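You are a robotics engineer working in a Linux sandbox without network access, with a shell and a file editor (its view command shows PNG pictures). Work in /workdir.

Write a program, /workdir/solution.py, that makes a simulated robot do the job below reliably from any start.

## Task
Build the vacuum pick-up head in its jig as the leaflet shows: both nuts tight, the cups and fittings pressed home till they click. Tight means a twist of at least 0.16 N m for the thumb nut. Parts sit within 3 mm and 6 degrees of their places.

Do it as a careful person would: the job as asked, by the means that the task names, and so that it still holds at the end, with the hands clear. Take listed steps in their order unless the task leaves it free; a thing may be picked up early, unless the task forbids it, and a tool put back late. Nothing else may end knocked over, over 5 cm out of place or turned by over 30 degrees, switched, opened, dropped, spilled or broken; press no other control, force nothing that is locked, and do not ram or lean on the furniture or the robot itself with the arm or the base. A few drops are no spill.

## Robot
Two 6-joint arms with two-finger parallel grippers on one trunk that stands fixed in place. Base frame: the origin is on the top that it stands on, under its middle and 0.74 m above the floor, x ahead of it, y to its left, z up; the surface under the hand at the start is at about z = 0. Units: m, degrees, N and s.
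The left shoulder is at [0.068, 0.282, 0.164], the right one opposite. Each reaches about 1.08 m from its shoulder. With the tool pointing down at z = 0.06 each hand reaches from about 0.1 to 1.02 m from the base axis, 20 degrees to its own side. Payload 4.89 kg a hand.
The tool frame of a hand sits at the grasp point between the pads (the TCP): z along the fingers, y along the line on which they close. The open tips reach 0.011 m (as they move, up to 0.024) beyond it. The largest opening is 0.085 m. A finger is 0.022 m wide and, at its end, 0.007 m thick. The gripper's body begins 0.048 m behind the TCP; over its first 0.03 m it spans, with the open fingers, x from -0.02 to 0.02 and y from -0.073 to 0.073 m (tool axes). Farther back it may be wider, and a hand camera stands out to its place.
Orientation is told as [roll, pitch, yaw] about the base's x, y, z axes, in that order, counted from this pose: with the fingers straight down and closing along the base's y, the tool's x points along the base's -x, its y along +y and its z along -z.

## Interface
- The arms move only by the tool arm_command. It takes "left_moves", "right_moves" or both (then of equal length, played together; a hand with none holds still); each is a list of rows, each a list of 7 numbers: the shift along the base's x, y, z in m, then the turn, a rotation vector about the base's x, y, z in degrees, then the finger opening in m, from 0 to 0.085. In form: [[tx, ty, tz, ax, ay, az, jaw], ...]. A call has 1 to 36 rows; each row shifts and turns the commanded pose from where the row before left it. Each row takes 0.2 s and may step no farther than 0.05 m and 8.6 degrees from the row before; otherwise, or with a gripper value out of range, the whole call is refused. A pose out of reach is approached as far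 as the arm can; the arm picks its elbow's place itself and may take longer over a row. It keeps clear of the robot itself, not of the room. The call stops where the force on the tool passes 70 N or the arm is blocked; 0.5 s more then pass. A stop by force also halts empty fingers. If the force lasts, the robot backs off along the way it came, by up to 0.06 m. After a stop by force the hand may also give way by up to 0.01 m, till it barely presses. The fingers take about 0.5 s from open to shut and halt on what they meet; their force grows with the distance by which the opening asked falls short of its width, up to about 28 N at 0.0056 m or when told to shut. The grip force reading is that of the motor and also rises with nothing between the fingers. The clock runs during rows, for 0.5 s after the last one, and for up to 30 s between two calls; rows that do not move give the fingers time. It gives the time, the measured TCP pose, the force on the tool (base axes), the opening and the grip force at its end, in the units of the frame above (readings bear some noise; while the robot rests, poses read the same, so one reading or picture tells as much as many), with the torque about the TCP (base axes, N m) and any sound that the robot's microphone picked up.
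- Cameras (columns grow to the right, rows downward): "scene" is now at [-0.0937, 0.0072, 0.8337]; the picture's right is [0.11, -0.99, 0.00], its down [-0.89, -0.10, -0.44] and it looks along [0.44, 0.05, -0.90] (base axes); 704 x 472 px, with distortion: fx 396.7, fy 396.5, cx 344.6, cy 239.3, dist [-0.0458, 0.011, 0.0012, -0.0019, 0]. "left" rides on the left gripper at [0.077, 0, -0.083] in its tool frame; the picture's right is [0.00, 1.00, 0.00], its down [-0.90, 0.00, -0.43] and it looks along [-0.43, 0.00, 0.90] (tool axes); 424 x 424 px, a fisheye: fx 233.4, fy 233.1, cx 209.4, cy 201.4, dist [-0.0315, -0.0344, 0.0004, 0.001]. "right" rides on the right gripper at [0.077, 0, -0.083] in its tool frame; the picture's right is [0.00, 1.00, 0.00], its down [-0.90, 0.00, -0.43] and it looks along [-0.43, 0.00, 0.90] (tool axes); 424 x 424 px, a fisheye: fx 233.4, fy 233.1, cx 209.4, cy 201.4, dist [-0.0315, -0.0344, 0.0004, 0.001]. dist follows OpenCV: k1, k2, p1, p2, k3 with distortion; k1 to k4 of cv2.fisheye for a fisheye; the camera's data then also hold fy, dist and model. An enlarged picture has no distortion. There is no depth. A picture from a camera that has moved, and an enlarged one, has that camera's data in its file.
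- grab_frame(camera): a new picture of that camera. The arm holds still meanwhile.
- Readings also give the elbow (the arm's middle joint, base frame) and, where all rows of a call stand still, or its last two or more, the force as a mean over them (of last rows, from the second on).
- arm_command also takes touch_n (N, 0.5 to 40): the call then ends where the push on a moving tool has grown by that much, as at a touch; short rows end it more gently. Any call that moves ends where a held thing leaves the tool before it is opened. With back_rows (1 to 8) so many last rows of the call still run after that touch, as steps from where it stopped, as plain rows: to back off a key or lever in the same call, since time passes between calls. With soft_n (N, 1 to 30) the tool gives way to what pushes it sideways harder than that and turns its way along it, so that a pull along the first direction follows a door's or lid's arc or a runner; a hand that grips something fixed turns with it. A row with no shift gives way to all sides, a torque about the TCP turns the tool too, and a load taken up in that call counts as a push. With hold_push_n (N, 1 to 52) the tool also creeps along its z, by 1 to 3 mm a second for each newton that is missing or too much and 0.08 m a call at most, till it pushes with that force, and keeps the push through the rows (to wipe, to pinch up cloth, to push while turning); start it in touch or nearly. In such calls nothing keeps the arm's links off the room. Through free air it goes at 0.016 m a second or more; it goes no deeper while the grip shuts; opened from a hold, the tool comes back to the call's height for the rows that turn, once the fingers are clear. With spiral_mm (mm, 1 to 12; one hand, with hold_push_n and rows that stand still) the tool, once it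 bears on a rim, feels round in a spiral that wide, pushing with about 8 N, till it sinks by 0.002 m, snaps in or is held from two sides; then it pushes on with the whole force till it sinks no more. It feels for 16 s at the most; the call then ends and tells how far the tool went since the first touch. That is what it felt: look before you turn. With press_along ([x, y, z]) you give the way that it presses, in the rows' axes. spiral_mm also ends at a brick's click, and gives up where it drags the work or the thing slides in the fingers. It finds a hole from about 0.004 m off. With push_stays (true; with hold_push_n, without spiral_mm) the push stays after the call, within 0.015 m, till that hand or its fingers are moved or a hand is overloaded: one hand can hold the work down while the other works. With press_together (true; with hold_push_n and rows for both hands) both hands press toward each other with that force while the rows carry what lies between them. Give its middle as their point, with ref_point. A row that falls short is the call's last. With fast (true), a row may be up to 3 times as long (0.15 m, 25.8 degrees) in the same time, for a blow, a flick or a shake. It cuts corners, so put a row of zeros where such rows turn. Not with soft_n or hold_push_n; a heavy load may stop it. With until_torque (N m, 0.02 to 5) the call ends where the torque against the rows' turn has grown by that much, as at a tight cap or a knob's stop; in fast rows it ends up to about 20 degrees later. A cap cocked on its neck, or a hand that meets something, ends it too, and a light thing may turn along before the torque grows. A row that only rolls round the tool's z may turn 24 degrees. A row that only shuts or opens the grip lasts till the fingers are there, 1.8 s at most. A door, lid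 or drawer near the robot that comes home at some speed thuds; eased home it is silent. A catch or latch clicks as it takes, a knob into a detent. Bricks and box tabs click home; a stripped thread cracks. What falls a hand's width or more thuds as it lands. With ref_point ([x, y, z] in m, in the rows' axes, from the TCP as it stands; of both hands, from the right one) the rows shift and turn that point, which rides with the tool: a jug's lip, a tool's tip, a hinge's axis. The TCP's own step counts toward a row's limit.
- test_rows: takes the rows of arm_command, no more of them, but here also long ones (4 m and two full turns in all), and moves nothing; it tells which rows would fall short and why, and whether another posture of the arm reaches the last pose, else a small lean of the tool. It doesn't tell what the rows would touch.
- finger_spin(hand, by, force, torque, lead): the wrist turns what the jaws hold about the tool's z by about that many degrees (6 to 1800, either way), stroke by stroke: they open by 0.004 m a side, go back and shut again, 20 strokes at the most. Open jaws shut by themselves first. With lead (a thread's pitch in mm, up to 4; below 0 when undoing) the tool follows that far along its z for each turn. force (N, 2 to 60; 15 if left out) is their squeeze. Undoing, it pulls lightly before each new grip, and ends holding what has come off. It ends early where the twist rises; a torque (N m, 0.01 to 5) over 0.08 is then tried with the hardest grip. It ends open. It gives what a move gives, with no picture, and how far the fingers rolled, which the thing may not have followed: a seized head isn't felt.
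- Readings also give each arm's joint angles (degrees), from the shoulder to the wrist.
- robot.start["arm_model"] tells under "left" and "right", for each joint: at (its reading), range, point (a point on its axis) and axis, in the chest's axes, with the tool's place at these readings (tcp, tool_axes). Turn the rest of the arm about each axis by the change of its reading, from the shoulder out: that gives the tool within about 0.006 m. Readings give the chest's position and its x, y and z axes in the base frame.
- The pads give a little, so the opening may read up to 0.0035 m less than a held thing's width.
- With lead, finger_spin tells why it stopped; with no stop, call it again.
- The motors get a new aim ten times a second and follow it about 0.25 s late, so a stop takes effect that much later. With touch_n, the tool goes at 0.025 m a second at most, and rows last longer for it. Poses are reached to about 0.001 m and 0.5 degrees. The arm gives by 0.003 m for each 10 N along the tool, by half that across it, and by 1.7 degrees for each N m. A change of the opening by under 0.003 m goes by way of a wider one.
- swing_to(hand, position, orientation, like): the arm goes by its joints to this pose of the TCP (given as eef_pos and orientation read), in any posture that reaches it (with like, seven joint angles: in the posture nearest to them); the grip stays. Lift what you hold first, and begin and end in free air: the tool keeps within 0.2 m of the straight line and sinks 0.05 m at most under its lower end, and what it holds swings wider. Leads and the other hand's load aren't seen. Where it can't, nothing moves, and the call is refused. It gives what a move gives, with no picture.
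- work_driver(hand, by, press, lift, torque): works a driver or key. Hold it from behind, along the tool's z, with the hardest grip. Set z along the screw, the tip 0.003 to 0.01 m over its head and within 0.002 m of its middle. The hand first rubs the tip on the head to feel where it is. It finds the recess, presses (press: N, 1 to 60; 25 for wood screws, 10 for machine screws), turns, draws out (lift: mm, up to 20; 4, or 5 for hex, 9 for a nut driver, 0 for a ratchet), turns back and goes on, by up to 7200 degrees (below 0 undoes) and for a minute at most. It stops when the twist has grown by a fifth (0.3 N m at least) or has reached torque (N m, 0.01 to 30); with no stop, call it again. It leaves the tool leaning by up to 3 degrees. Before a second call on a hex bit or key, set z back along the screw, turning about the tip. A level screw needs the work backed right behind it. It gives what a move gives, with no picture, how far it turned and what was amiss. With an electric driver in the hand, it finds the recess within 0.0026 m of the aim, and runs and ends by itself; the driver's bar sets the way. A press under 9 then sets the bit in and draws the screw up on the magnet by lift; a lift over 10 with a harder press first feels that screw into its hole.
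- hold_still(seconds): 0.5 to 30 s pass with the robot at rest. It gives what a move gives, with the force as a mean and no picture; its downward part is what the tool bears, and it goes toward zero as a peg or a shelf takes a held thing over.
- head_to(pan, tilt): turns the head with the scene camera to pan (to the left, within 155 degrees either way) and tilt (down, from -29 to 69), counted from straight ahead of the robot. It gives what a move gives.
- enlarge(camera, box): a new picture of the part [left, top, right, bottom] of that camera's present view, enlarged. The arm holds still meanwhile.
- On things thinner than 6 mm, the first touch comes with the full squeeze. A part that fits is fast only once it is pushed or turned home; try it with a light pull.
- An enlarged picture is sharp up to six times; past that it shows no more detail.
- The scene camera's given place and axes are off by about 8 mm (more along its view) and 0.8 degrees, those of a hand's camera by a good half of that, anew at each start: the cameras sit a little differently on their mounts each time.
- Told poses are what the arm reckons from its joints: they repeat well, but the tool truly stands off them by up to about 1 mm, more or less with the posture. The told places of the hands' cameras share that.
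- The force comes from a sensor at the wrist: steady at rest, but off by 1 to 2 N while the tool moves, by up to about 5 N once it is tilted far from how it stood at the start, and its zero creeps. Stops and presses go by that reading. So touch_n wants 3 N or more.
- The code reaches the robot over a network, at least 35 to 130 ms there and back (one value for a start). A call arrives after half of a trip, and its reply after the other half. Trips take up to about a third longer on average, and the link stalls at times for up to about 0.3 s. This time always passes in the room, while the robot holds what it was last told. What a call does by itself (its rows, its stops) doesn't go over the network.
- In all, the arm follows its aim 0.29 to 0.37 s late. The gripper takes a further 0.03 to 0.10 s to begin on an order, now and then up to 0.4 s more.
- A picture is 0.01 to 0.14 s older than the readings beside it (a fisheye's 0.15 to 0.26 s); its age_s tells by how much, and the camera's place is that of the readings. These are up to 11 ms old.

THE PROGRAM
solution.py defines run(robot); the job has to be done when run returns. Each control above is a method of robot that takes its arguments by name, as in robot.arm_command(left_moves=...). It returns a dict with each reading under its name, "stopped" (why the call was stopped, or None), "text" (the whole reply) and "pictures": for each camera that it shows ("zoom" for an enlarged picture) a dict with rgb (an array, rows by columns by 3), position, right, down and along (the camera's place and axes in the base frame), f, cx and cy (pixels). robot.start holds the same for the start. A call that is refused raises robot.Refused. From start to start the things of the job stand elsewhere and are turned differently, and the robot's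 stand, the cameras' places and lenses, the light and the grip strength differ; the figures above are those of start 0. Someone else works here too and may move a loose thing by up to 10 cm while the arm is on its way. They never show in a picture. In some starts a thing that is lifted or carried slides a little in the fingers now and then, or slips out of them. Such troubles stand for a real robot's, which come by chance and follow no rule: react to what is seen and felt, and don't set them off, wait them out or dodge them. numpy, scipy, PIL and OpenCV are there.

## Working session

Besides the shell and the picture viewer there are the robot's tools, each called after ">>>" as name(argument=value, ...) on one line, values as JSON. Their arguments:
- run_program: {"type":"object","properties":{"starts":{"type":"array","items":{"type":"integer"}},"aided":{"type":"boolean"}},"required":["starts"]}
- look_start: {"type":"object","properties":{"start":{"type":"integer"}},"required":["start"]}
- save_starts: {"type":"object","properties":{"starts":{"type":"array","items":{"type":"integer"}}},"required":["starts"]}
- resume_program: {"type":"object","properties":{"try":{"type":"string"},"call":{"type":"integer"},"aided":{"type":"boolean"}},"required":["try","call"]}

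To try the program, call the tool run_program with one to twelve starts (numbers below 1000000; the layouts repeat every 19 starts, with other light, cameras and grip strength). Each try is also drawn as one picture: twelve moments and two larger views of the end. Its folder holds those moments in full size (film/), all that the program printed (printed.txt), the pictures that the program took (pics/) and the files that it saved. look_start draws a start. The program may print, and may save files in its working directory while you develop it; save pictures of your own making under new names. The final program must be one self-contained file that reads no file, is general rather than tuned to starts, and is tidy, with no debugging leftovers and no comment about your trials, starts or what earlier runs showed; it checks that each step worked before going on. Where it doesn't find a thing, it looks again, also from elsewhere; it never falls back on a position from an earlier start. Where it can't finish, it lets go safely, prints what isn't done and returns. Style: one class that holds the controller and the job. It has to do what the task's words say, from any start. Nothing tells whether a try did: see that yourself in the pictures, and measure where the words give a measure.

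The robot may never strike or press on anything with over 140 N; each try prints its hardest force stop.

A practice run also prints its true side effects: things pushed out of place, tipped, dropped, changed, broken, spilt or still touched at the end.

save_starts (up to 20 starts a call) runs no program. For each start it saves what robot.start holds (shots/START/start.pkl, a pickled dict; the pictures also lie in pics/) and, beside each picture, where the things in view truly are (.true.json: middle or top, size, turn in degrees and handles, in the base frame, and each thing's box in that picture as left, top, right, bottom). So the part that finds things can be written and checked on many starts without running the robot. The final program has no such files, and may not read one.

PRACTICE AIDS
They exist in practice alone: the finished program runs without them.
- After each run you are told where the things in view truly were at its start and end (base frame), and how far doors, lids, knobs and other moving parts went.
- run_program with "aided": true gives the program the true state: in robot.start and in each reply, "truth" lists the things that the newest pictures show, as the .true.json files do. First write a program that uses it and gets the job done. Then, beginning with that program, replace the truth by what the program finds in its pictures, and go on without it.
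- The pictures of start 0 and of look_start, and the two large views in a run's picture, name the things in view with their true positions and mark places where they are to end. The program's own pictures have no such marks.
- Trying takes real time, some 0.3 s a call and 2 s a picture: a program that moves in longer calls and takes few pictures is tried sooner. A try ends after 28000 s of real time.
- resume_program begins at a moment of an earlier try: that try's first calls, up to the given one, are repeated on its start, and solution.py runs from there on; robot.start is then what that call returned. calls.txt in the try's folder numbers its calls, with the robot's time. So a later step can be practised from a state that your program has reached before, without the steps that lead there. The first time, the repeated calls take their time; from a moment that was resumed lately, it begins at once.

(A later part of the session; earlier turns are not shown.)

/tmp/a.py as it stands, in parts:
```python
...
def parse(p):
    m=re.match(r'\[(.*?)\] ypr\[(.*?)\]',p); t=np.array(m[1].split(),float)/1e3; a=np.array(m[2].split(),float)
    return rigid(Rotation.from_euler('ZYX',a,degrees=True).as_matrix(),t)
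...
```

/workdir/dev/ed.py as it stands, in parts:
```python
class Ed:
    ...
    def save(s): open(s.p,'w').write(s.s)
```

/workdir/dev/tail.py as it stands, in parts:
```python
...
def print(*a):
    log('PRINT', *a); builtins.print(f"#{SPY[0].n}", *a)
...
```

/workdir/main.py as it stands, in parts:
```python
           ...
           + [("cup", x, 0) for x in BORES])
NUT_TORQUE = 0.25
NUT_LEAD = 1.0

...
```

```bash
cd /workdir; sed -n 1340,1611p solution.py
```

```text
                               key=lambda angles: abs(wrapped(angles[0] - self.lengthwise(origin))))
        tool = rigid(tool_axes(yaw, pitch, np.clip(roll, -25, 25)))
        now, then = (carried(pose, grid([0], *LONG[kind].section)) for pose in (tool @ self.held.pose, origin))
        tool[:3, 3] = *(then - now).mean(0)[:2], then[:, 2].min() - now[:, 2].min()
        return tool

    def set_down(self):
        """Sets the held thing down: a round part on open table, a long one where it came from."""
        self.lift()
        kind = self.held.kind
        tool = self.free_spot() if kind in ROUND else self.first_spot()
        self.go(raised(tool, 0.025), max(self.pose()[2, 3], self.headroom() + 0.06), step=0.025)
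        if self.feel_to(raised(tool, 0.004), 4) < 0.002 and not self.now["stopped"]:
            self.feel_to(raised(tool, -0.004), 4, step=0.001)
        if kind in LONG:
            self.seen[kind] = [level(self.held_pose()[:3, 3], bearing(self.held_pose()[:3, 0]))]
        self.release(0.010 if kind in ROUND else 0.025)

    def get_clear(self):
        """Empties the working hand and draws it back from the work."""
        if self.held:
            self.set_down()
        if self.hand and self.pose()[2, 3] < 0.11:
            if self.jaw[self.hand] == 0:
                self.set_jaw(self.opening() + 0.005)
            self.move(cleared(self.pose(), 0.125), step=0.02)

    def fetch_long(self, kind, pose, views):
        """Takes the manifold or the cover, as these views show it, by its long sides and lifts it."""
        self.go(lifted(self.plan_long(kind, pose).tool, max(0.055, self.headroom() - pose[2, 3])), self.pose()[2, 3])
        tilt = 3 * (lean(pose) > 0.01)
        pose, share = fit(views + [self.look_at(kind, pose, 0.012)], OUTLINES[kind], pose,
                          (0.003, 0.003, 0.003 * (len(views) > 1), tilt, tilt, 2), (0.003, 0.0015, 0.0007))
        if share < 0.55:
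            raise Setback("it is not where it was")
        if kind == "cover" and pose[:3, 0] @ self.manifold[:3, 0] < 0:
            pose = pose @ level((0, 0, 0), 180)
        plan = self.plan_long(kind, pose)
        self.grip(kind, pose, plan)
        self.origin.setdefault(kind, level(pose[:3, 3], bearing(pose[:3, 0])))
        self.lift()
        if not plan.final:
            raise Setback("it lay askew and has to be laid down anew")

    def fetch_round(self, kind):
        """Grips the next part of a kind, ready for its seat; one that has fallen over is stood up first."""
        part = ROUND[kind]
        for _ in range(6):
            astray = len(self.seen[kind]) < len(self.to_do(kind))
            pose = self.hunt(kind) if astray else self.seen[kind].pop(0)
            self.astray = pose[:3, 3]
            plan = self.plan_grasp(kind, pose)
            if plan is None:
                if astray:
                    self.drag(kind, pose)
                continue
            rise = rims(kind, pose)[:, 2].max() + 0.02 - carried(plan.tool, finger_points(plan.opening))[:, 2].min()
            self.go(lifted(plan.tool, rise), self.headroom() + 0.03)
            if not astray:
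                view = self.look_at(kind, pose, 0.02)
                floor = 0.001 + BOARD_TOP * (part.foot > 0)
                found, score = matched(view, pose, kind, 0.012)
                found, _ = fit([view], round_outline(kind, floor), found, (0.003, 0.003, 0, 0, 0, 0))
                _, share = fit([view], round_outline(kind, floor, whole=True), found,
                               (1e-4, 1e-4, 0, 0, 0, 0), (0.0007,))
                shift = found[:3, 3] - pose[:3, 3]
                if score < 0.55 or share < 0.5 or np.linalg.norm(shift) > 0.009:
                    raise Setback("it is not where it was")
                if np.linalg.norm(shift) > (0.004 if self.base_gap(self.astray) > 0.02 else 0.001):
                    self.seen[kind].insert(0, found)
                    continue
                pose, plan.tool = found, rigid(place=shift) @ plan.tool
            if plan.final:
                pose = pose @ level((0, 0, 0), tool_angles(np.linalg.inv(pose) @ plan.tool)[0])
            self.grip(kind, pose, plan)
            if plan.final:
                return
            self.set_down()
        raise Setback("it could not be brought into a good grip")

    def check_held(self, step):
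        """Makes sure that the round part sits in the fingers as it was taken."""
        kind, pose = step[0], self.held_pose()
        view = self.look_at(kind, pose, 0.008)
        pose = view.tool @ self.held.pose
        found, share = fit([view], round_outline(kind, whole=True), pose, (0.002, 0.0005, 0, 0, 3, 0))
        middle = (0, 0, np.mean(ROUND[kind].painted))
        if (share < 0.45 or np.linalg.norm(carried(found, middle) - carried(pose, middle)) > 0.0015
                or apart(found, pose)[1] > 5):
            self.shifts[step] += 1
            if self.shifts[step] <= 2:
                raise Setback("it has shifted in the fingers")

    # ------------------------------------------------------------ the job
    def lower_long(self, target, entry):
        """Carries the held manifold or cover over its place and lowers it till it is home."""
        kind = self.held.kind
        for _ in range(3):
            self.lift()
            self.go(self.tool_for(raised(target(), max(entry + 0.015, self.held_pose()[2, 3] - target()[2, 3]))),
                    self.pose()[2, 3], step=0.02)
            view = self.look_at(kind, self.held_pose(), 0.014)
            pose, share = fit([view], OUTLINES[kind], view.tool @ self.held.pose, (0.003, 0.0005, 0.002, 0.5, 4, 0.5),
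                              (0.008, 0.003, 0.0015, 0.0007))
            if share < 0.55:
                raise Setback("it has shifted in the fingers")
            self.held.pose = np.linalg.inv(view.tool) @ pose
            if self.built:
                self.track_manifold()
            self.settle(self.tool_for(target()), entry + np.array([0.006, 0.0045, 0.003]))
            if self.feel_to(self.tool_for(raised(target(), -0.002)), 10) < 0.005:
                return self.release(0.012)
        raise Setback("it does not go down into its place")

    def seat_manifold(self, step):
        if not self.calibrated:
            self.manifold, _ = self.approach("manifold")
            self.manifold[2, 3] = LONG["manifold"].height
            self.calibrate()
            self.seen["manifold"] = [self.manifold]
        if self.jig is None:
            self.measure_jig()
        nest = self.jig @ rigid(place=JIG_NEST)
        self.fetch_long("manifold", *self.approach("manifold"))
        self.lower_long(lambda: nest, 0.019)
        self.move(raised(self.pose(), 0.03))
        view = self.look_at("manifold", nest, 0.012)
        pose, share = fit([view], ring_outline, nest, (0.002, 0.002, 0.002, 0.5, 1, 1), (0.004, 0.002, 0.001, 0.0007))
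        if share < 0.55 or np.any(np.greater(apart(pose, nest), (0.0025, 2))):
            raise Setback("it does not sit in the jig")
        self.manifold = nest
        self.track_manifold()
        self.built.append(step)

    def seat_cover(self, step):
        self.fetch_long("cover", *self.approach("cover"))
        self.lower_long(lambda: self.seat(step), SEAT["cover"][0])
        self.move(raised(self.pose(), 0.05))
        if not self.sits(self.look_at("cover", self.seat(step), 0.012), step):
            raise Setback("it does not lie flat on the manifold")
        self.built.append(step)

    def depth(self):
        """The height of the held part's foot over the manifold."""
        return self.held_pose()[2, 3] - self.manifold[2, 3]

    def feel_for_hole(self, force):
        self.play(self.hand, [self.pose()] * 2, hold_push_n=force, spiral_mm=4, press_along=[0, 0, -1])

    def drop_in(self, step):
        """Lowers a buffer or a stem into its bore."""
        z = max(SEAT[step[0]][1] - 0.001, -0.006)
        self.feel_to(self.tool_for(self.seat(step, z)), 6)
        if self.depth() > -0.003:
            self.feel_for_hole(8)
        if self.depth() > -0.003:
            raise Setback("it does not go into its bore")
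        self.release()

    def press_home(self, step):
        """Presses a fitting or a cup till it clicks; the closed fingers finish what the grip cannot."""
        entry, home = SEAT[step[0]]
        self.clicked = False
        for force in (6, 14, 25):
            self.feel_to(self.tool_for(self.seat(step, home - 0.002 - 0.0003 * force)), force)
            if force == 14 and not self.clicked and self.depth() > entry - 0.002:
                self.feel_for_hole(16)
                if not self.clicked and self.depth() > entry - 0.001:
                    raise Setback("it does not go into its seat")
            if self.clicked and (force > 6 or self.depth() < home + 0.001):
                break
        self.release()
        if not self.clicked:
            top = grasp_pose(carried(self.seat(step), (0, 0, ROUND[step[0]].length)),
                             bearing(self.manifold[:3, 1]), 0, 0)
            self.jaw[self.hand] = 0
            self.move(raised(top, 0.03))
            self.feel_to(raised(top, -0.014), 35, step=0.002)
            self.release(0.025)

    def tighten(self, step):
        """Runs a nut down its stud and tightens it."""
        home = self.tool_for(self.seat(step))
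        self.feel_to(home, 4)
        self.held = None
        for _ in range(8):
            self.now = self.robot.finger_spin(hand=self.hand, by=720, lead=NUT_LEAD, torque=NUT_TORQUE)
            self.jaw[self.hand] = self.opening()
            height = self.pose()[2, 3] - home[2, 3]
            if "torque asked" in str(self.now["stopped"]):
                if height < 0.004:
                    return self.release()
                self.now = self.robot.finger_spin(hand=self.hand, by=-360, lead=-NUT_LEAD)
                height = self.pose()[2, 3] - home[2, 3]
            self.move(raised(home, max(0, height)))
        raise Setback("it does not come tight")

    def seat_round(self, step):
        kind = step[0]
        entry = SEAT[kind][0]
        self.fetch_round(kind)
        entered = [other for other in self.to_do(kind)
                   if span(self.held_pose()[:3, 3], self.seat(other)[:3, 3]) < 0.003 and self.depth() < entry + 0.001]
        if entered:
            step = entered[0]
            turn = bearing(self.held_pose()[:3, 0]) - bearing(self.seat(step)[:3, 0])
            self.held.pose = self.held.pose @ level((0, 0, 0), -turn)
        else:
            self.lift()
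            self.go(self.tool_for(self.seat(step, entry + 0.02)), self.pose()[2, 3], step=0.025)
            self.track_manifold()
            self.check_held(step)
            self.settle(self.tool_for(self.seat(step, entry)), (0.005, 0.003))
        self.astray = self.seat(step)[:3, 3]
        {"buffer": self.drop_in, "stem": self.drop_in, "nut": self.tighten}.get(kind, self.press_home)(step)
        if not self.sits(self.look_at(kind, self.seat(step), 0.02), step):
            raise Setback("it does not sit as it should")
        self.built.append(step)

    def recover(self, step):
        """Empties the hand after a setback and checks on what that may have upset."""
        self.get_clear()
        if step[0] == "cover" and "cover" in self.origin and not self.seen["cover"]:
            pose, views = self.approach("cover")
            if self.sits(views[0], step):
                return self.built.append(step)
            self.fetch_long("cover", pose, views)
            self.set_down()
        if step[0] in ("buffer", "stem", "cover"):
            self.recount("buffer" if step[0] == "buffer" else "stem")

    def build(self):
        """Does the leaflet's steps in turn; one that fails is tried again."""
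        tries, failed = Counter(), False
        while self.to_do() and tries[self.to_do()[0]] < PATIENCE:
            step = self.to_do()[0]
            tries[step] += 1
            try:
                if not self.seen:
                    for hand in SIDE:
                        self.park(hand)
                    self.survey()
                if failed:
                    self.recover(step)
                    failed = False
                if step == (self.to_do() or [None])[0]:
                    {"manifold": self.seat_manifold, "cover": self.seat_cover}.get(step[0], self.seat_round)(step)
            except (Setback, self.robot.Refused, ValueError, LookupError, cv2.error) as setback:
                print(f"{step[0]}: {setback}")
                failed = True

    def finish(self):
        """Leaves the hands empty and clear of the work, and tells what is not done."""
        try:
            self.get_clear()
        except (Setback, self.robot.Refused):
            if self.held:
                self.held = None
                self.feel_to(raised(self.pose(), -self.pose()[2, 3]), 5)
                self.set_jaw(self.opening() + 0.012)
        if self.hand:
            self.play(self.hand, self.path(self.hand, self.pose(), cleared(self.pose(), 0.22)))
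        missing = ", ".join(f"{count} {kind}" for kind, count in Counter(step[0] for step in self.to_do()).items())
        print(f"Not in place: {missing}." if missing else "The pick-up head is built.")


def run(robot):
    builder = HeadBuilder(robot)
    try:
        builder.build()
    finally:
        builder.finish()
```

```bash
cd /workdir; python3 - <<'E'
from PIL import Image, ImageDraw
import glob
W=Image.new('RGB',(1800,1100))
for i,s in enumerate(range(47,57)):
    f=sorted(glob.glob(f'runs/025_start{s}/pics/*_zoom.png'))
    x0=(i%2)*900; y0=(i//2)*220
    a=Image.open(f[-3]); a.thumbnail((620,215)); W.paste(a,(x0,y0))
    b=Image.open(f[-1]); b.thumbnail((260,215)); W.paste(b,(x0+630,y0))
    ImageDraw.Draw(W).text((x0+3,y0+3),str(s),fill='yellow')
W.save('/tmp/lastzoom.png')
E
```

```text
(no output)
```

View /tmp/lastzoom.png

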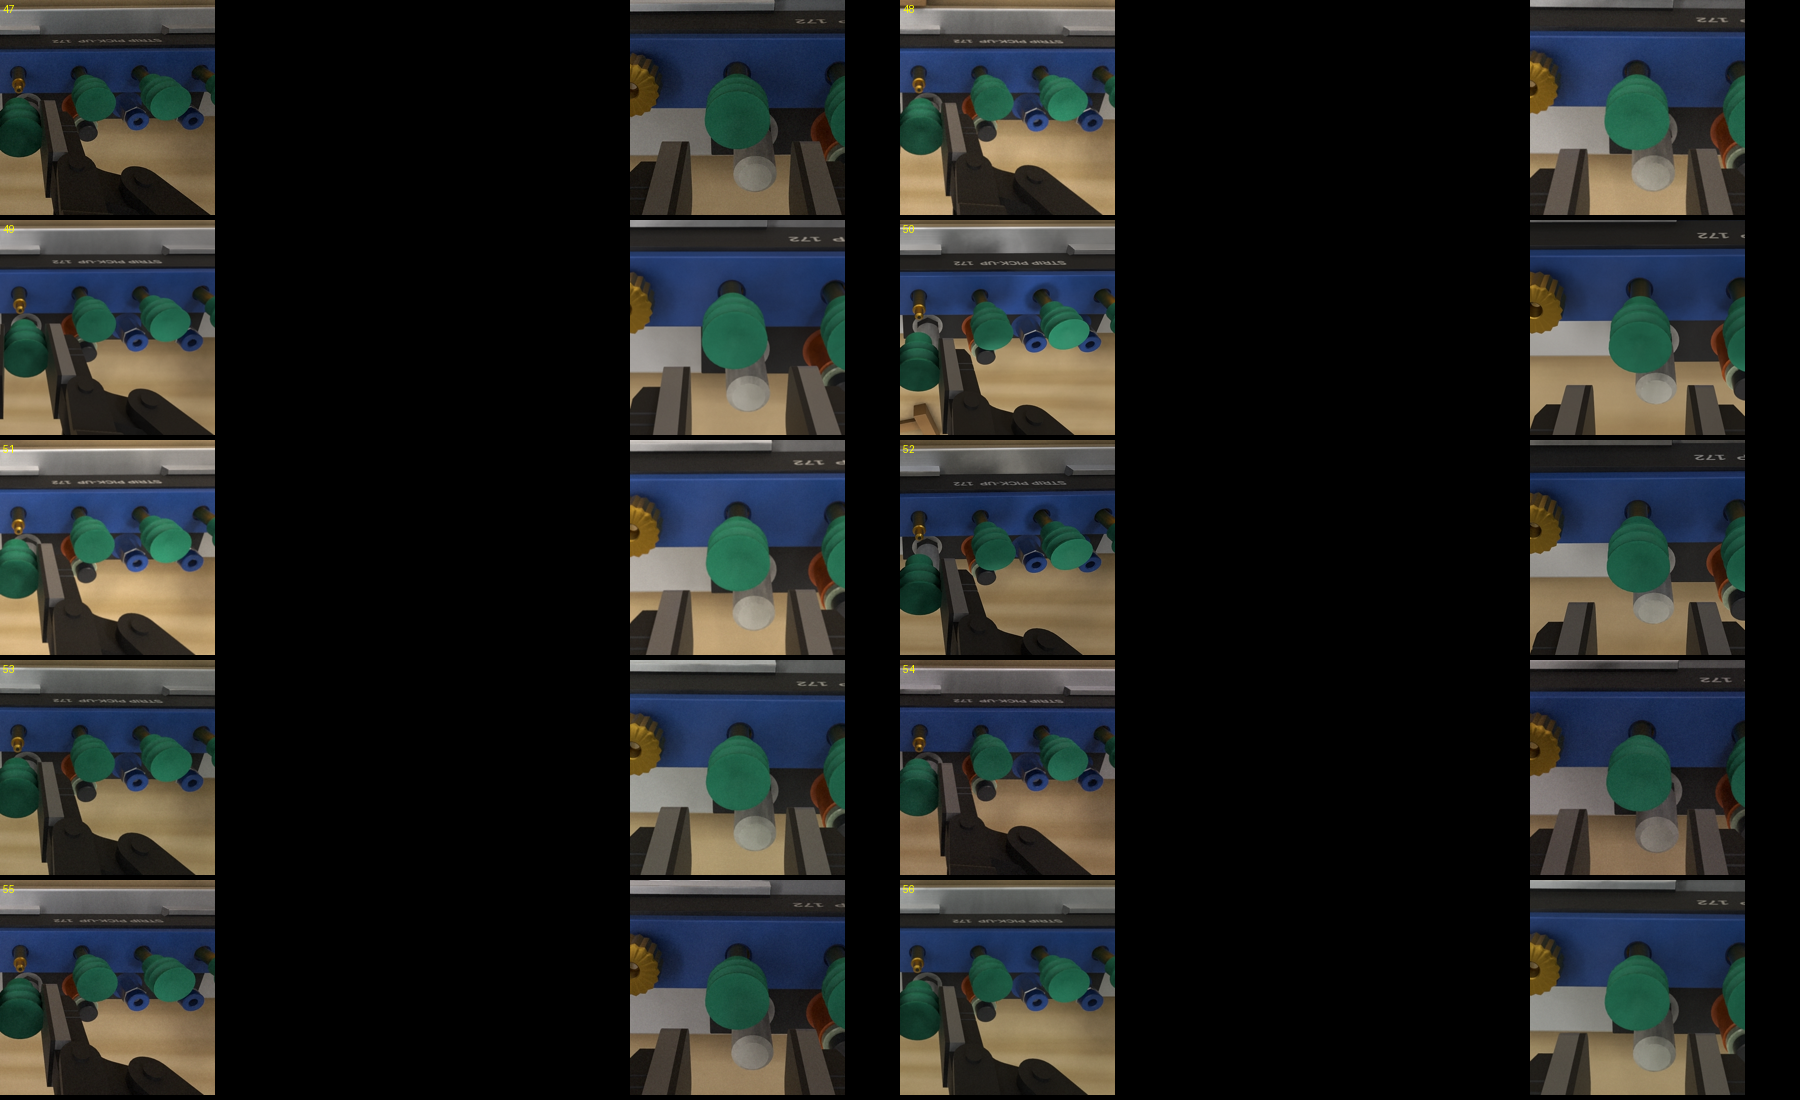

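```bash
cd /workdir; grep -n finger_spin runs/025_start53/calls.txt; tail -3 runs/025_start53/calls.txt; cat mk.sh; ls dev | head -50; ls runs/025_start53
```

```text
238:238 426.2 s finger_spin
240:240 476.6 s finger_spin
242:242 527.2 s finger_spin
244:244 539.9 s finger_spin
262:262 611.3 s finger_spin
264:264 661.0 s finger_spin
266:266 710.9 s finger_spin
268:268 726.6 s finger_spin
436 985.7 s arm_command
437 985.9 s enlarge
438 987.2 s arm_command
#!/bin/bash
cd /workdir; cat main.py dev/tail.py $@ > solution.py
base.py
brief.py
corrR.npy
e1.py
e2.py
e3.py
e4.py
ed.py
est.py
g1.py
g2.py
g3.py
g4.py
g5.py
g6.py
g7.py
g8.py
inhand.py
lay.py
main_v1.py
main_v2.py
main_v3.py
main_v4.py
main_v5.py
mont.py
pv.py
sits.py
stats.py
t_blue.py
t_blue2.py
t_cal.py
t_cal2.py
t_cov.py
t_leaf.py
t_long.py
t_metal.py
t_plan.py
t_survey.py
t_white.py
tail.py
vis.py
x1.py
x2.py
x3.py
x4.py
x5.py
x6.py
x7.py
x8.py
calls.txt
film
film.png
pics
printed.txt
solution.py
```

```bash
cd /workdir; cat > dev/torque.py <<'E'
import numpy as np
from scipy.spatial.transform import Rotation as R
def run(robot):
    st={'now':robot.start}
    H='left'
    def pose():
        r,p,y=st['now'][H+'_orientation']
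        return np.array(st['now'][H+'_eef_pos']),R.from_euler('ZYX',[y,p,r],degrees=True)
    def go(p,yaw,jaw,step=0.02,**o):
        for _ in range(2):
            p0,r0=pose(); rv=(R.from_euler('Z',yaw,degrees=True)*r0.inv()).as_rotvec(degrees=True)
            d=np.array(p)-p0; n=int(max(np.linalg.norm(d)/step,np.linalg.norm(rv)/8))+1
            st['now']=robot.arm_command(**{H+'_moves':[[*(d/n),*(rv/n),jaw]]*n+[[0]*6+[jaw]]},**o)
            if st['now']['stopped']: print('stopped',st['now']['stopped']); return
    print(pose()[0],st['now'][H+'_orientation'])
    for y in (0.135,-0.065):
        go((0.225,y,0.2),-90,0.034)
        go((0.225,y,0.10),-90,0.034)
        go((0.225,y,0.069),-90,0.034,step=0.004,touch_n=6)
        st['now']=robot.arm_command(**{H+'_moves':[[0]*7]})
        st['now']=robot.hold_still(seconds=1)
        m0=st['now'][H+'_moment'][2]
        print('nut',y,'width',st['now'][H+'_grip_width'],'force',st['now'][H+'_ft_force'],'m0',m0)
        for name,d,n in (('tighten',-1.0,6),('back',1.5,12)):
            out=[]
            for k in range(n):
                st['now']=robot.arm_command(**{H+'_moves':[[0,0,0,0,0,d,0],[0]*7,[0]*7]})
                out.append((round(st['now'][H+'_orientation'][2]+90,1),round(st['now'][H+'_moment'][2]-m0,3)))
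            print(name,out)
        st['now']=robot.arm_command(**{H+'_moves':[[0]*6+[0.034]]})
        go((0.225,y,0.2),-90,0.034)
E
cp dev/torque.py solution.py
```

```text
(no output)
```

>>> resume_program(try="025_start53", call=438)

```text
start 53: the program ran to its end; ended at 1073 s after 58 calls; force stops 0; side effects: none; picture: runs/026_start53/film.png
truly, at the start (base frame, m): vacuum manifold middle [0.408, 0.326, 0.021], turned -67.0 degrees; cover plate middle [0.372, -0.218, 0.017], turned -104.0 degrees; cup stem middle [0.151, 0.301, 0.028], turned -94.0 degrees; stem buffer middle [0.096, 0.259, 0.018], turned -94.0 degrees; cup stem middle [0.148, 0.255, 0.028], turned -94.0 degrees; stem buffer middle [0.092, 0.213, 0.018], turned -94.0 degrees; cup stem middle [0.144, 0.209, 0.028], turned -94.0 degrees; stem buffer middle [0.089, 0.167, 0.018], turned -94.0 degrees; cup stem middle [0.141, 0.163, 0.028], turned -94.0 degrees; suction cup middle [0.22, -0.141, 0.022], turned -96.0 degrees; suction cup middle [0.215, -0.186, 0.022], turned -96.0 degrees; suction cup middle [0.211, -0.232, 0.022], turned -96.0 degrees; suction cup middle [0.206, -0.278, 0.022], turned -96.0 degrees; air fitting middle [0.262, -0.237, 0.021], turned -96.0 degrees; air fitting middle [0.272, -0.146, 0.021], turned -96.0 degrees; vacuum sensor middle [0.258, -0.283, 0.027], turned -96.0 degrees
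truly, at the end (base frame, m): vacuum manifold middle [0.237, 0.035, 0.029], turned -90.0 degrees; cover plate middle [0.225, 0.035, 0.037], turned -90.0 degrees; suction cup middle [0.224, 0.055, 0.068], turned -90.0 degrees; suction cup middle [0.225, 0.095, 0.068], turned -89.0 degrees; suction cup middle [0.225, 0.015, 0.068], turned -89.0 degrees; suction cup middle [0.225, -0.025, 0.068], turned -90.0 degrees; air fitting middle [0.254, 0.089, 0.041], turned -90.0 degrees; air fitting middle [0.254, 0.053, 0.041], turned -90.0 degrees; vacuum sensor middle [0.254, 0.017, 0.047], turned -90.0 degrees; exhaust silencer middle [0.254, -0.019, 0.047], turned -90.0 degrees; thumb nut middle [0.225, 0.135, 0.047], turned -126.0 degrees; thumb nut middle [0.225, -0.065, 0.047], turned -103.0 degrees; fitting board middle [0.239, -0.212, 0.007], turned -96.0 degrees; plate rest middle [0.372, -0.218, 0.007], turned -104.0 degrees; stem board middle [0.12, 0.234, 0.007], turned -94.0 degrees; leaflet middle [0.616, -0.064, 0.133], turned -87.0 degrees
[ 0.2254 -0.0254  0.2199] [-0.1, 0.1, 0.2]
nut 0.135 width 0.0219 force [-0.2, 0.6, -0.2] m0 0.0
tighten [(-1.1, 0.08), (-2.1, 0.03), (-3.1, 0.06), (-4.1, 0.03), (-5.1, -0.01), (-6.2, -0.05)]
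back [(-5.0, -0.15), (-3.6, -0.15), (-2.0, -0.13), (-0.6, -0.1), (0.9, -0.08), (2.5, -0.06), (4.0, -0.05), (5.6, -0.12), (7.0, -0.07), (8.7, -0.08), (10.1, -0.12), (11.6, -0.06)]
nut -0.065 width 0.0204 force [2.2, -0.3, 0.5] m0 0.07
tighten [(-0.8, 0.13), (-1.8, 0.18), (-2.8, 0.19), (-3.8, 0.2), (-5.0, 0.13), (-5.7, 0.17)]
back [(-4.6, 0.03), (-3.4, -0.07), (-2.0, -0.14), (-0.5, -0.18), (0.9, -0.24), (2.5, -0.29), (3.9, -0.16), (5.4, -0.26), (6.7, -0.3), (8.6, -0.26), (10.0, -0.19), (11.4, -0.17)]
```

```bash
cd /workdir; cp main.py solution.py; cmp solution.py runs/025_start53/solution.py && echo "final program restored"
```

```text
final program restored
```

```bash
cd /workdir; cat > dev/torque.py <<'E'
import numpy as np
from scipy.spatial.transform import Rotation as R
def run(robot):
    st={'now':robot.start}
    H='left'
    def pose():
        r,p,y=st['now'][H+'_orientation']
        return np.array(st['now'][H+'_eef_pos']),R.from_euler('ZYX',[y,p,r],degrees=True)
    def go(p,yaw,jaw,step=0.02,**o):
        for _ in range(2):
            p0,r0=pose(); rv=(R.from_euler('Z',yaw,degrees=True)*r0.inv()).as_rotvec(degrees=True)
            d=np.array(p)-p0; n=int(max(np.linalg.norm(d)/step,np.linalg.norm(rv)/8))+1
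            st['now']=robot.arm_command(**{H+'_moves':[[*(d/n),*(rv/n),jaw]]*n+[[0]*6+[jaw]]},**o)
            if st['now']['stopped']: print('stopped',st['now']['stopped']); return
    def nuts(full=False):
        r=robot.grab_frame(camera=H)
        t=[x for x in r.get('truth',[]) if 'nut' in str(x)]
        if full: print(t)
        return [(round(x['middle'][1],3),x.get('turn', x.get('turn_deg', x.get('turned')))) for x in t]
    def moment():
        ms=[]
        for _ in range(5):
            st['now']=robot.hold_still(seconds=0.5); ms.append(st['now'][H+'_moment'][2])
        return np.mean(ms), np.std(ms)
    for y in (0.135,-0.065):
        go((0.225,y,0.2),-90,0.034)
        go((0.225,y,0.10),-90,0.034)
        print('before',nuts(True))
        go((0.225,y,0.069),-90,0.034,step=0.004,touch_n=6)
        m0,s=moment()
        st['now']=robot.arm_command(**{H+'_moves':[[0]*7]})
        m1,s=moment()
        print('nut',y,'width',st['now'][H+'_grip_width'],'grip',st['now'][H+'_grip_force'],'m open',round(m0,3),'m shut',round(m1,3),'sd',round(s,3),nuts())
        for name,d,n in (('tighten',-2.0,4),('back',3,7)):
            for k in range(n):
                st['now']=robot.arm_command(**{H+'_moves':[[0,0,0,0,0,d,0],[0]*7]})
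                m,s=moment()
                print(name,round(st['now'][H+'_orientation'][2]+90,1),'m',round(m-m0,3),'sd',round(s,3),'w',st['now'][H+'_grip_width'],nuts())
        st['now']=robot.arm_command(**{H+'_moves':[[0]*6+[0.034]]})
        go((0.225,y,0.10),-90,0.034)
        print('after',nuts())
        go((0.225,y,0.2),-90,0.034)
E
cp dev/torque.py solution.py
```

```text
(no output)
```

>>> resume_program(try="025_start53", call=438, aided=true)

```text
start 53: the program crashed; ended at 995 s after 5 calls; force stops 0; side effects: none; picture: runs/027_start53/film.png
truly, at the start (base frame, m): vacuum manifold middle [0.408, 0.326, 0.021], turned -67.0 degrees; cover plate middle [0.372, -0.218, 0.017], turned -104.0 degrees; cup stem middle [0.151, 0.301, 0.028], turned -94.0 degrees; stem buffer middle [0.096, 0.259, 0.018], turned -94.0 degrees; cup stem middle [0.148, 0.255, 0.028], turned -94.0 degrees; stem buffer middle [0.092, 0.213, 0.018], turned -94.0 degrees; cup stem middle [0.144, 0.209, 0.028], turned -94.0 degrees; stem buffer middle [0.089, 0.167, 0.018], turned -94.0 degrees; cup stem middle [0.141, 0.163, 0.028], turned -94.0 degrees; suction cup middle [0.22, -0.141, 0.022], turned -96.0 degrees; suction cup middle [0.215, -0.186, 0.022], turned -96.0 degrees; suction cup middle [0.211, -0.232, 0.022], turned -96.0 degrees; suction cup middle [0.206, -0.278, 0.022], turned -96.0 degrees; air fitting middle [0.262, -0.237, 0.021], turned -96.0 degrees; air fitting middle [0.272, -0.146, 0.021], turned -96.0 degrees; vacuum sensor middle [0.258, -0.283, 0.027], turned -96.0 degrees
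truly, at the end (base frame, m): vacuum manifold middle [0.237, 0.035, 0.029], turned -90.0 degrees; cover plate middle [0.225, 0.035, 0.037], turned -90.0 degrees; cup stem middle [0.225, 0.095, 0.046], turned 150.0 degrees; suction cup middle [0.224, 0.055, 0.068], turned -90.0 degrees; suction cup middle [0.225, 0.095, 0.068], turned -90.0 degrees; suction cup middle [0.225, 0.015, 0.068], turned -90.0 degrees; suction cup middle [0.225, -0.026, 0.068], turned -90.0 degrees; air fitting middle [0.254, 0.089, 0.041], turned -90.0 degrees; air fitting middle [0.254, 0.053, 0.041], turned -90.0 degrees; vacuum sensor middle [0.254, 0.017, 0.047], turned -90.0 degrees; exhaust silencer middle [0.254, -0.019, 0.047], turned -90.0 degrees; thumb nut middle [0.225, 0.135, 0.047], turned -129.0 degrees; thumb nut middle [0.225, -0.065, 0.047], turned -111.0 degrees; stem board middle [0.12, 0.234, 0.007], turned -94.0 degrees; fitting board middle [0.239, -0.212, 0.007], turned -96.0 degrees; plate rest middle [0.372, -0.218, 0.007], turned -104.0 degrees
[{'name': 'thumb nut', 'centre': [0.225, 0.135, 0.047], 'size': [0.022, 0.022, 0.015], 'yaw': -129.0, 'tilt': 0, 'foot_top_z': [0.04, 0.055]}, {'name': 'thumb nut', 'centre': [0.225, -0.065, 0.047], 'size': [0.022, 0.022, 0.015], 'yaw': -111.0, 'tilt': 0, 'foot_top_z': [0.04, 0.055]}]
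Traceback (most recent call last):
  File "solution.py", line 28, in run
    print('before',nuts(True))
                   ~~~~^^^^^^
  File "solution.py", line 19, in nuts
    return [(round(x['middle'][1],3),x.get('turn', x.get('turn_deg', x.get('turned')))) for x in t]
                   ~^^^^^^^^^^
KeyError: 'middle'
```

```bash
cd /workdir; cp main.py solution.py; cmp solution.py runs/025_start53/solution.py && echo "final program restored"
```

```text
final program restored
```

```bash
cd /workdir; python3 - <<'E'
s=open('dev/torque.py').read()
s=s.replace("[(round(x['middle'][1],3),x.get('turn', x.get('turn_deg', x.get('turned')))) for x in t]","[(x['centre'][1],x['yaw']) for x in t]").replace("nuts(True)","nuts()")
open('dev/torque.py','w').write(s)
E
cp dev/torque.py solution.py
```

```text
(no output)
```

>>> resume_program(try="025_start53", call=438, aided=true)

```text
start 53: the program ran to its end; ended at 1201 s after 204 calls; force stops 0; side effects: none; picture: runs/028_start53/film.png
truly, at the start (base frame, m): vacuum manifold middle [0.408, 0.326, 0.021], turned -67.0 degrees; cover plate middle [0.372, -0.218, 0.017], turned -104.0 degrees; cup stem middle [0.151, 0.301, 0.028], turned -94.0 degrees; stem buffer middle [0.096, 0.259, 0.018], turned -94.0 degrees; cup stem middle [0.148, 0.255, 0.028], turned -94.0 degrees; stem buffer middle [0.092, 0.213, 0.018], turned -94.0 degrees; cup stem middle [0.144, 0.209, 0.028], turned -94.0 degrees; stem buffer middle [0.089, 0.167, 0.018], turned -94.0 degrees; cup stem middle [0.141, 0.163, 0.028], turned -94.0 degrees; suction cup middle [0.22, -0.141, 0.022], turned -96.0 degrees; suction cup middle [0.215, -0.186, 0.022], turned -96.0 degrees; suction cup middle [0.211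, -0.232, 0.022], turned -96.0 degrees; suction cup middle [0.206, -0.278, 0.022], turned -96.0 degrees; air fitting middle [0.262, -0.237, 0.021], turned -96.0 degrees; air fitting middle [0.272, -0.146, 0.021], turned -96.0 degrees; vacuum sensor middle [0.258, -0.283, 0.027], turned -96.0 degrees
truly, at the end (base frame, m): vacuum manifold middle [0.237, 0.035, 0.029], turned -90.0 degrees; cover plate middle [0.225, 0.035, 0.037], turned -90.0 degrees; cup stem middle [0.225, 0.095, 0.046], turned 150.0 degrees; cup stem middle [0.225, 0.055, 0.046], turned -90.0 degrees; suction cup middle [0.225, 0.055, 0.068], turned -90.0 degrees; suction cup middle [0.225, 0.095, 0.068], turned -89.0 degrees; suction cup middle [0.225, 0.015, 0.068], turned -89.0 degrees; suction cup middle [0.225, -0.026, 0.068], turned -90.0 degrees; air fitting middle [0.254, 0.089, 0.041], turned -90.0 degrees; air fitting middle [0.254, 0.053, 0.041], turned -90.0 degrees; vacuum sensor middle [0.254, 0.017, 0.047], turned -90.0 degrees; exhaust silencer middle [0.254, -0.019, 0.047], turned -90.0 degrees; thumb nut middle [0.225, 0.135, 0.047], turned -125.0 degrees; thumb nut middle [0.225, -0.065, 0.047], turned -101.0 degrees; fitting board middle [0.239, -0.212, 0.007], turned -96.0 degrees; plate rest middle [0.372, -0.218, 0.007], turned -104.0 degrees
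before [(0.135, -129.0), (-0.065, -111.0)]
nut 0.135 width 0.0219 grip 23.3 m open 0.01 m shut -0.042 sd 0.029 [(0.135, -129.0), (-0.065, -111.0)]
tighten -2.3 m -0.01 sd 0.039 w 0.0216 [(0.135, -129.0), (-0.065, -111.0)]
tighten -4.1 m -0.052 sd 0.021 w 0.0216 [(0.135, -129.0), (-0.065, -111.0)]
tighten -6.2 m -0.05 sd 0.023 w 0.0216 [(0.135, -129.0), (-0.065, -111.0)]
tighten -8.1 m -0.042 sd 0.02 w 0.0213 [(0.135, -128.0), (-0.065, -111.0)]
back -5.2 m -0.04 sd 0.042 w 0.0216 [(0.135, -128.0), (-0.065, -110.0)]
back -2.2 m -0.074 sd 0.033 w 0.0216 [(0.135, -127.0), (-0.065, -110.0)]
back 0.8 m -0.024 sd 0.039 w 0.0216 [(0.135, -126.0), (-0.065, -110.0)]
back 3.8 m -0.05 sd 0.047 w 0.0219 [(0.135, -126.0), (-0.065, -110.0)]
back 6.8 m -0.036 sd 0.04 w 0.0219 [(0.135, -126.0), (-0.065, -110.0)]
back 9.8 m -0.014 sd 0.043 w 0.0219 [(0.135, -126.0), (-0.065, -110.0)]
back 13.0 m -0.004 sd 0.022 w 0.0219 [(0.135, -125.0), (-0.065, -110.0)]
after [(0.135, -125.0), (-0.065, -110.0)]
before [(0.135, -125.0), (-0.065, -110.0)]
nut -0.065 width 0.0204 grip 22.7 m open 0.008 m shut 0.044 sd 0.015 [(0.135, -126.0), (-0.065, -110.0)]
tighten -1.7 m 0.108 sd 0.019 w 0.0204 [(0.135, -126.0), (-0.065, -112.0)]
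tighten -3.8 m 0.106 sd 0.021 w 0.0207 [(0.135, -126.0), (-0.065, -113.0)]
tighten -5.6 m 0.112 sd 0.024 w 0.0207 [(0.135, -126.0), (-0.065, -114.0)]
tighten -7.7 m 0.104 sd 0.01 w 0.0213 [(0.135, -126.0), (-0.065, -114.0)]
back -4.9 m 0.114 sd 0.02 w 0.0207 [(0.135, -126.0), (-0.065, -115.0)]
back -2.2 m -0.022 sd 0.019 w 0.0204 [(0.135, -125.0), (-0.065, -114.0)]
back 0.8 m -0.086 sd 0.023 w 0.0204 [(0.135, -125.0), (-0.065, -113.0)]
back 3.8 m -0.062 sd 0.03 w 0.0204 [(0.135, -125.0), (-0.065, -111.0)]
back 6.7 m -0.05 sd 0.028 w 0.0204 [(0.135, -125.0), (-0.065, -107.0)]
back 9.8 m -0.038 sd 0.017 w 0.0204 [(0.135, -125.0), (-0.065, -104.0)]
back 12.8 m -0.04 sd 0.021 w 0.0204 [(0.135, -125.0), (-0.065, -101.0)]
after [(0.135, -125.0), (-0.065, -101.0)]
```

```bash
cd /workdir; cp main.py solution.py; cmp solution.py runs/025_start53/solution.py && echo "final program restored"
```

```text
final program restored
```

```bash
cd /workdir; python3 - <<'E'
s=open('dev/torque.py').read()
head=s[:s.index("    for y in (0.135,-0.065):")]
head+='''    def spin(y,yaw,**o):
        st['now']=robot.arm_command(**{H+'_moves':[[0]*6+[0.034]]})
        go((0.225,y,0.069),yaw,0.034,step=0.004)
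        st['now']=robot.finger_spin(hand=H,**o)
        print('spin',o,'->',st['now']['stopped'],'|',[l for l in st['now']['text'].split('\\n') if 'roll' in l],nuts())
    for y,yaw in ((0.135,-106.5),(-0.065,-88.5)):
        go((0.225,y,0.2),yaw,0.034)
        go((0.225,y,0.10),yaw,0.034)
        print('before',nuts())
        for torque in (0.16,0.2):
            go((0.225,y,0.069),yaw,0.034,step=0.004)
            st['now']=robot.arm_command(**{H+'_moves':[[0]*7]})
            st['now']=robot.arm_command(**{H+'_moves':[[0,0,0,0,0,-3,0]]*10},until_torque=torque)
            print('until',torque,'hand turned',round(st['now'][H+'_orientation'][2]-yaw,1),st['now']['stopped'],'m',st['now'][H+'_moment'][2],'w',st['now'][H+'_grip_width'],nuts())
            st['now']=robot.arm_command(**{H+'_moves':[[0]*6+[0.034]]})
        spin(y,yaw,by=-90,lead=-1.0)
        for torque in (0.1,0.16,0.25,0.35):
            spin(y,yaw,by=360,lead=1.0,torque=torque)
        st['now']=robot.arm_command(**{H+'_moves':[[0]*6+[0.034]]})
        go((0.225,y,0.10),-90,0.034)
        go((0.225,y,0.2),-90,0.034)
'''
open('dev/torque2.py','w').write(head)
E
cp dev/torque2.py solution.py
```

```text
(no output)
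```

>>> resume_program(try="025_start53", call=438, aided=true)

```text
start 53: the program ran to its end; ended at 1276 s after 94 calls; force stops 0; side effects: none; picture: runs/029_start53/film.png
truly, at the start (base frame, m): vacuum manifold middle [0.408, 0.326, 0.021], turned -67.0 degrees; cover plate middle [0.372, -0.218, 0.017], turned -104.0 degrees; cup stem middle [0.151, 0.301, 0.028], turned -94.0 degrees; stem buffer middle [0.096, 0.259, 0.018], turned -94.0 degrees; cup stem middle [0.148, 0.255, 0.028], turned -94.0 degrees; stem buffer middle [0.092, 0.213, 0.018], turned -94.0 degrees; cup stem middle [0.144, 0.209, 0.028], turned -94.0 degrees; stem buffer middle [0.089, 0.167, 0.018], turned -94.0 degrees; cup stem middle [0.141, 0.163, 0.028], turned -94.0 degrees; suction cup middle [0.22, -0.141, 0.022], turned -96.0 degrees; suction cup middle [0.215, -0.186, 0.022], turned -96.0 degrees; suction cup middle [0.211, -0.232, 0.022], turned -96.0 degrees; suction cup middle [0.206, -0.278, 0.022], turned -96.0 degrees; air fitting middle [0.262, -0.237, 0.021], turned -96.0 degrees; air fitting middle [0.272, -0.146, 0.021], turned -96.0 degrees; vacuum sensor middle [0.258, -0.283, 0.027], turned -96.0 degrees
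truly, at the end (base frame, m): vacuum manifold middle [0.237, 0.035, 0.029], turned -90.0 degrees; cover plate middle [0.225, 0.035, 0.037], turned -90.0 degrees; cup stem middle [0.224, -0.025, 0.046], turned 135.0 degrees; cup stem middle [0.225, 0.096, 0.046], turned 149.0 degrees; cup stem middle [0.225, 0.055, 0.046], turned -90.0 degrees; suction cup middle [0.225, 0.055, 0.068], turned -90.0 degrees; suction cup middle [0.225, 0.096, 0.068], turned -90.0 degrees; suction cup middle [0.225, 0.015, 0.068], turned -90.0 degrees; suction cup middle [0.224, -0.025, 0.068], turned -90.0 degrees; air fitting middle [0.254, 0.089, 0.041], turned -90.0 degrees; air fitting middle [0.254, 0.053, 0.041], turned -90.0 degrees; vacuum sensor middle [0.254, 0.017, 0.047], turned -90.0 degrees; exhaust silencer middle [0.254, -0.019, 0.047], turned -90.0 degrees; thumb nut middle [0.226, 0.135, 0.047], turned -131.0 degrees; thumb nut middle [0.225, -0.065, 0.047], turned -115.0 degrees; fitting board middle [0.239, -0.212, 0.007], turned -96.0 degrees
before [(0.135, -129.0), (-0.065, -111.0)]
until 0.16 hand turned -1.6 stopped in row 3 (left hand): the torque grew by the amount asked; the commanded pose is now the measured one m -0.13 w 0.0204 [(0.135, -130.0), (-0.065, -111.0)]
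until 0.2 hand turned -1.5 stopped in row 3 (left hand): the torque grew by the amount asked; the commanded pose is now the measured one m -0.1 w 0.0204 [(0.135, -129.0), (-0.065, -111.0)]
spin {'by': -90, 'lead': -1.0} -> None | ['fingers rolled: -90.0'] [(0.135, -40.0), (-0.065, -111.0)]
spin {'by': 360, 'lead': 1.0, 'torque': 0.1} -> the twist at the wrist rose to the torque asked for | ['fingers rolled: 61.0'] [(0.135, -109.0), (-0.065, -111.0)]
spin {'by': 360, 'lead': 1.0, 'torque': 0.16} -> the twist at the wrist rose to the torque asked for | ['fingers rolled: 42.0'] [(0.135, -120.0), (-0.065, -110.0)]
spin {'by': 360, 'lead': 1.0, 'torque': 0.25} -> the twist at the wrist rose to the torque asked for | ['fingers rolled: 52.0'] [(0.135, -128.0), (-0.065, -111.0)]
spin {'by': 360, 'lead': 1.0, 'torque': 0.35} -> None | ['fingers rolled: 360.0'] [(0.135, -131.0), (-0.065, -111.0)]
before [(0.135, -131.0), (-0.065, -111.0)]
until 0.16 hand turned -0.6 stopped in row 2 (left hand): the torque grew by the amount asked; the commanded pose is now the measured one m -0.12 w 0.0204 [(0.135, -130.0), (-0.065, -111.0)]
until 0.2 hand turned -1.1 stopped in row 3 (left hand): the torque grew by the amount asked; the commanded pose is now the measured one m -0.14 w 0.0204 [(0.135, -131.0), (-0.065, -111.0)]
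spin {'by': -90, 'lead': -1.0} -> None | ['fingers rolled: -90.0'] [(0.135, -130.0), (-0.065, -22.0)]
spin {'by': 360, 'lead': 1.0, 'torque': 0.1} -> the twist at the wrist rose to the torque asked for | ['fingers rolled: 61.0'] [(0.135, -130.0), (-0.065, -95.0)]
spin {'by': 360, 'lead': 1.0, 'torque': 0.16} -> the twist at the wrist rose to the torque asked for | ['fingers rolled: 1.0'] [(0.135, -130.0), (-0.065, -104.0)]
spin {'by': 360, 'lead': 1.0, 'torque': 0.25} -> the twist at the wrist rose to the torque asked for | ['fingers rolled: 52.0'] [(0.135, -131.0), (-0.065, -114.0)]
spin {'by': 360, 'lead': 1.0, 'torque': 0.35} -> None | ['fingers rolled: 360.0'] [(0.135, -131.0), (-0.065, -115.0)]
```

```bash
cd /workdir; cp main.py solution.py; cmp solution.py runs/025_start53/solution.py && echo "final program restored"
```

```text
final program restored
```

```bash
cd /workdir; python3 - <<'E'
import glob,re
for d in sorted(glob.glob('runs/0*_start*')):
    try: L=[l.split() for l in open(d+'/calls.txt')]
    except: continue
    L=[(float(l[1]),l[3]) for l in L if len(l)>=4 and l[0].isdigit()]
    ds=[round(L[i][0]-L[i-1][0]) for i in range(1,len(L)) if L[i][1]=='finger_spin']
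    if ds and int(d[5:8])<26: print(d[5:],ds)
E
```

```text
009_start0 [69, 2, 2, 2]
009_start4 [31, 2, 2, 2, 39, 2, 2, 2]
012_start1 [52, 50, 52, 14, 52, 50, 52, 13]
012_start3 [50, 51, 51, 12, 49, 50, 51, 13]
012_start4 [51, 51, 51, 12, 51, 52, 53, 12]
012_start5 [51, 52, 50, 13, 50, 52, 52, 15]
012_start6 [50, 52, 50, 12, 50, 50, 50, 25]
012_start8 [50, 50, 51, 13, 50, 50, 50, 24]
014_start2 [50, 50, 50, 12, 50, 50, 50, 12]
015_start14 [51, 49, 50, 12, 48, 49, 50, 12]
015_start15 [50, 49, 49, 12, 49, 48, 49, 15]
015_start17 [49, 49, 49, 13, 49, 49, 48, 12]
015_start18 [50, 49, 50, 23, 49, 49, 48, 13]
015_start7 [50, 50, 51, 12, 50, 50, 50, 12]
019_start19 [50, 49, 50, 14, 49, 49, 49, 12]
019_start20 [50, 50, 50, 12, 41, 41, 41, 13]
019_start21 [50, 50, 50, 12, 49, 49, 49, 12]
019_start22 [50, 50, 50, 14, 50, 50, 50, 13]
019_start23 [41, 41, 40, 12, 40, 40, 39, 12]
019_start24 [51, 50, 51, 12, 50, 50, 51, 12]
020_start25 [50, 49, 50, 12, 49, 50, 51, 12]
020_start26 [48, 49, 49, 12, 48, 48, 48, 12]
020_start27 [48, 49, 48, 14]
020_start28 [48, 49, 49, 12, 49, 49, 48, 11]
020_start30 [41, 40, 40, 12, 39, 41, 40, 14]
024_start27 [48, 49, 48, 14]
025_start47 [50, 50, 50, 12, 50, 50, 50, 12]
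025_start48 [50, 51, 50, 12, 50, 50, 58]
025_start49 [48, 51, 49, 12, 48, 50, 49, 12]
025_start50 [50, 51, 50, 12, 50, 50, 50, 13]
025_start51 [50, 48, 50, 13, 49, 50, 49, 12]
025_start52 [50, 50, 50, 12, 49, 49, 49, 12]
025_start53 [48, 49, 49, 11, 49, 48, 49, 14]
025_start54 [48, 49, 50, 12, 51, 49, 47, 12]
025_start55 [52, 52, 52, 12, 51, 51, 50, 15]
025_start56 [49, 49, 49, 12, 49, 49, 49, 13]
```

```bash
cd /workdir; python3 - <<'E'
s=open('main.py').read()
a="NUT_TORQUE = 0.25\n"
b="NUT_TORQUES = (0.25,) * 5 + (0.2,) * 3      # for each spin of a nut; a weak grip may slide short of the higher one\n"
assert s.count(a)==1; s=s.replace(a,b)
a="""        for _ in range(8):
            self.now = self.robot.finger_spin(hand=self.hand, by=720, lead=NUT_LEAD, torque=NUT_TORQUE)
"""
b="""        for torque in NUT_TORQUES:
            self.now = self.robot.finger_spin(hand=self.hand, by=720, lead=NUT_LEAD, torque=torque)
"""
assert s.count(a)==1; s=s.replace(a,b)
open('main.py','w').write(s)
E
cp main.py dev/main_v6.py; cp main.py solution.py; diff dev/main_v5.py solution.py; python3 -c "import ast;ast.parse(open('solution.py').read())"; awk 'length>120' solution.py | wc -l; grep -n "NUT_TORQUE\b" solution.py
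```

```text
116c116
< NUT_TORQUE = 0.25
---
> NUT_TORQUES = (0.25,) * 5 + (0.2,) * 3      # for each spin of a nut; a weak grip may slide short of the higher one
1525,1526c1525,1526
<         for _ in range(8):
<             self.now = self.robot.finger_spin(hand=self.hand, by=720, lead=NUT_LEAD, torque=NUT_TORQUE)
---
>         for torque in NUT_TORQUES:
>             self.now = self.robot.finger_spin(hand=self.hand, by=720, lead=NUT_LEAD, torque=torque)
0
```

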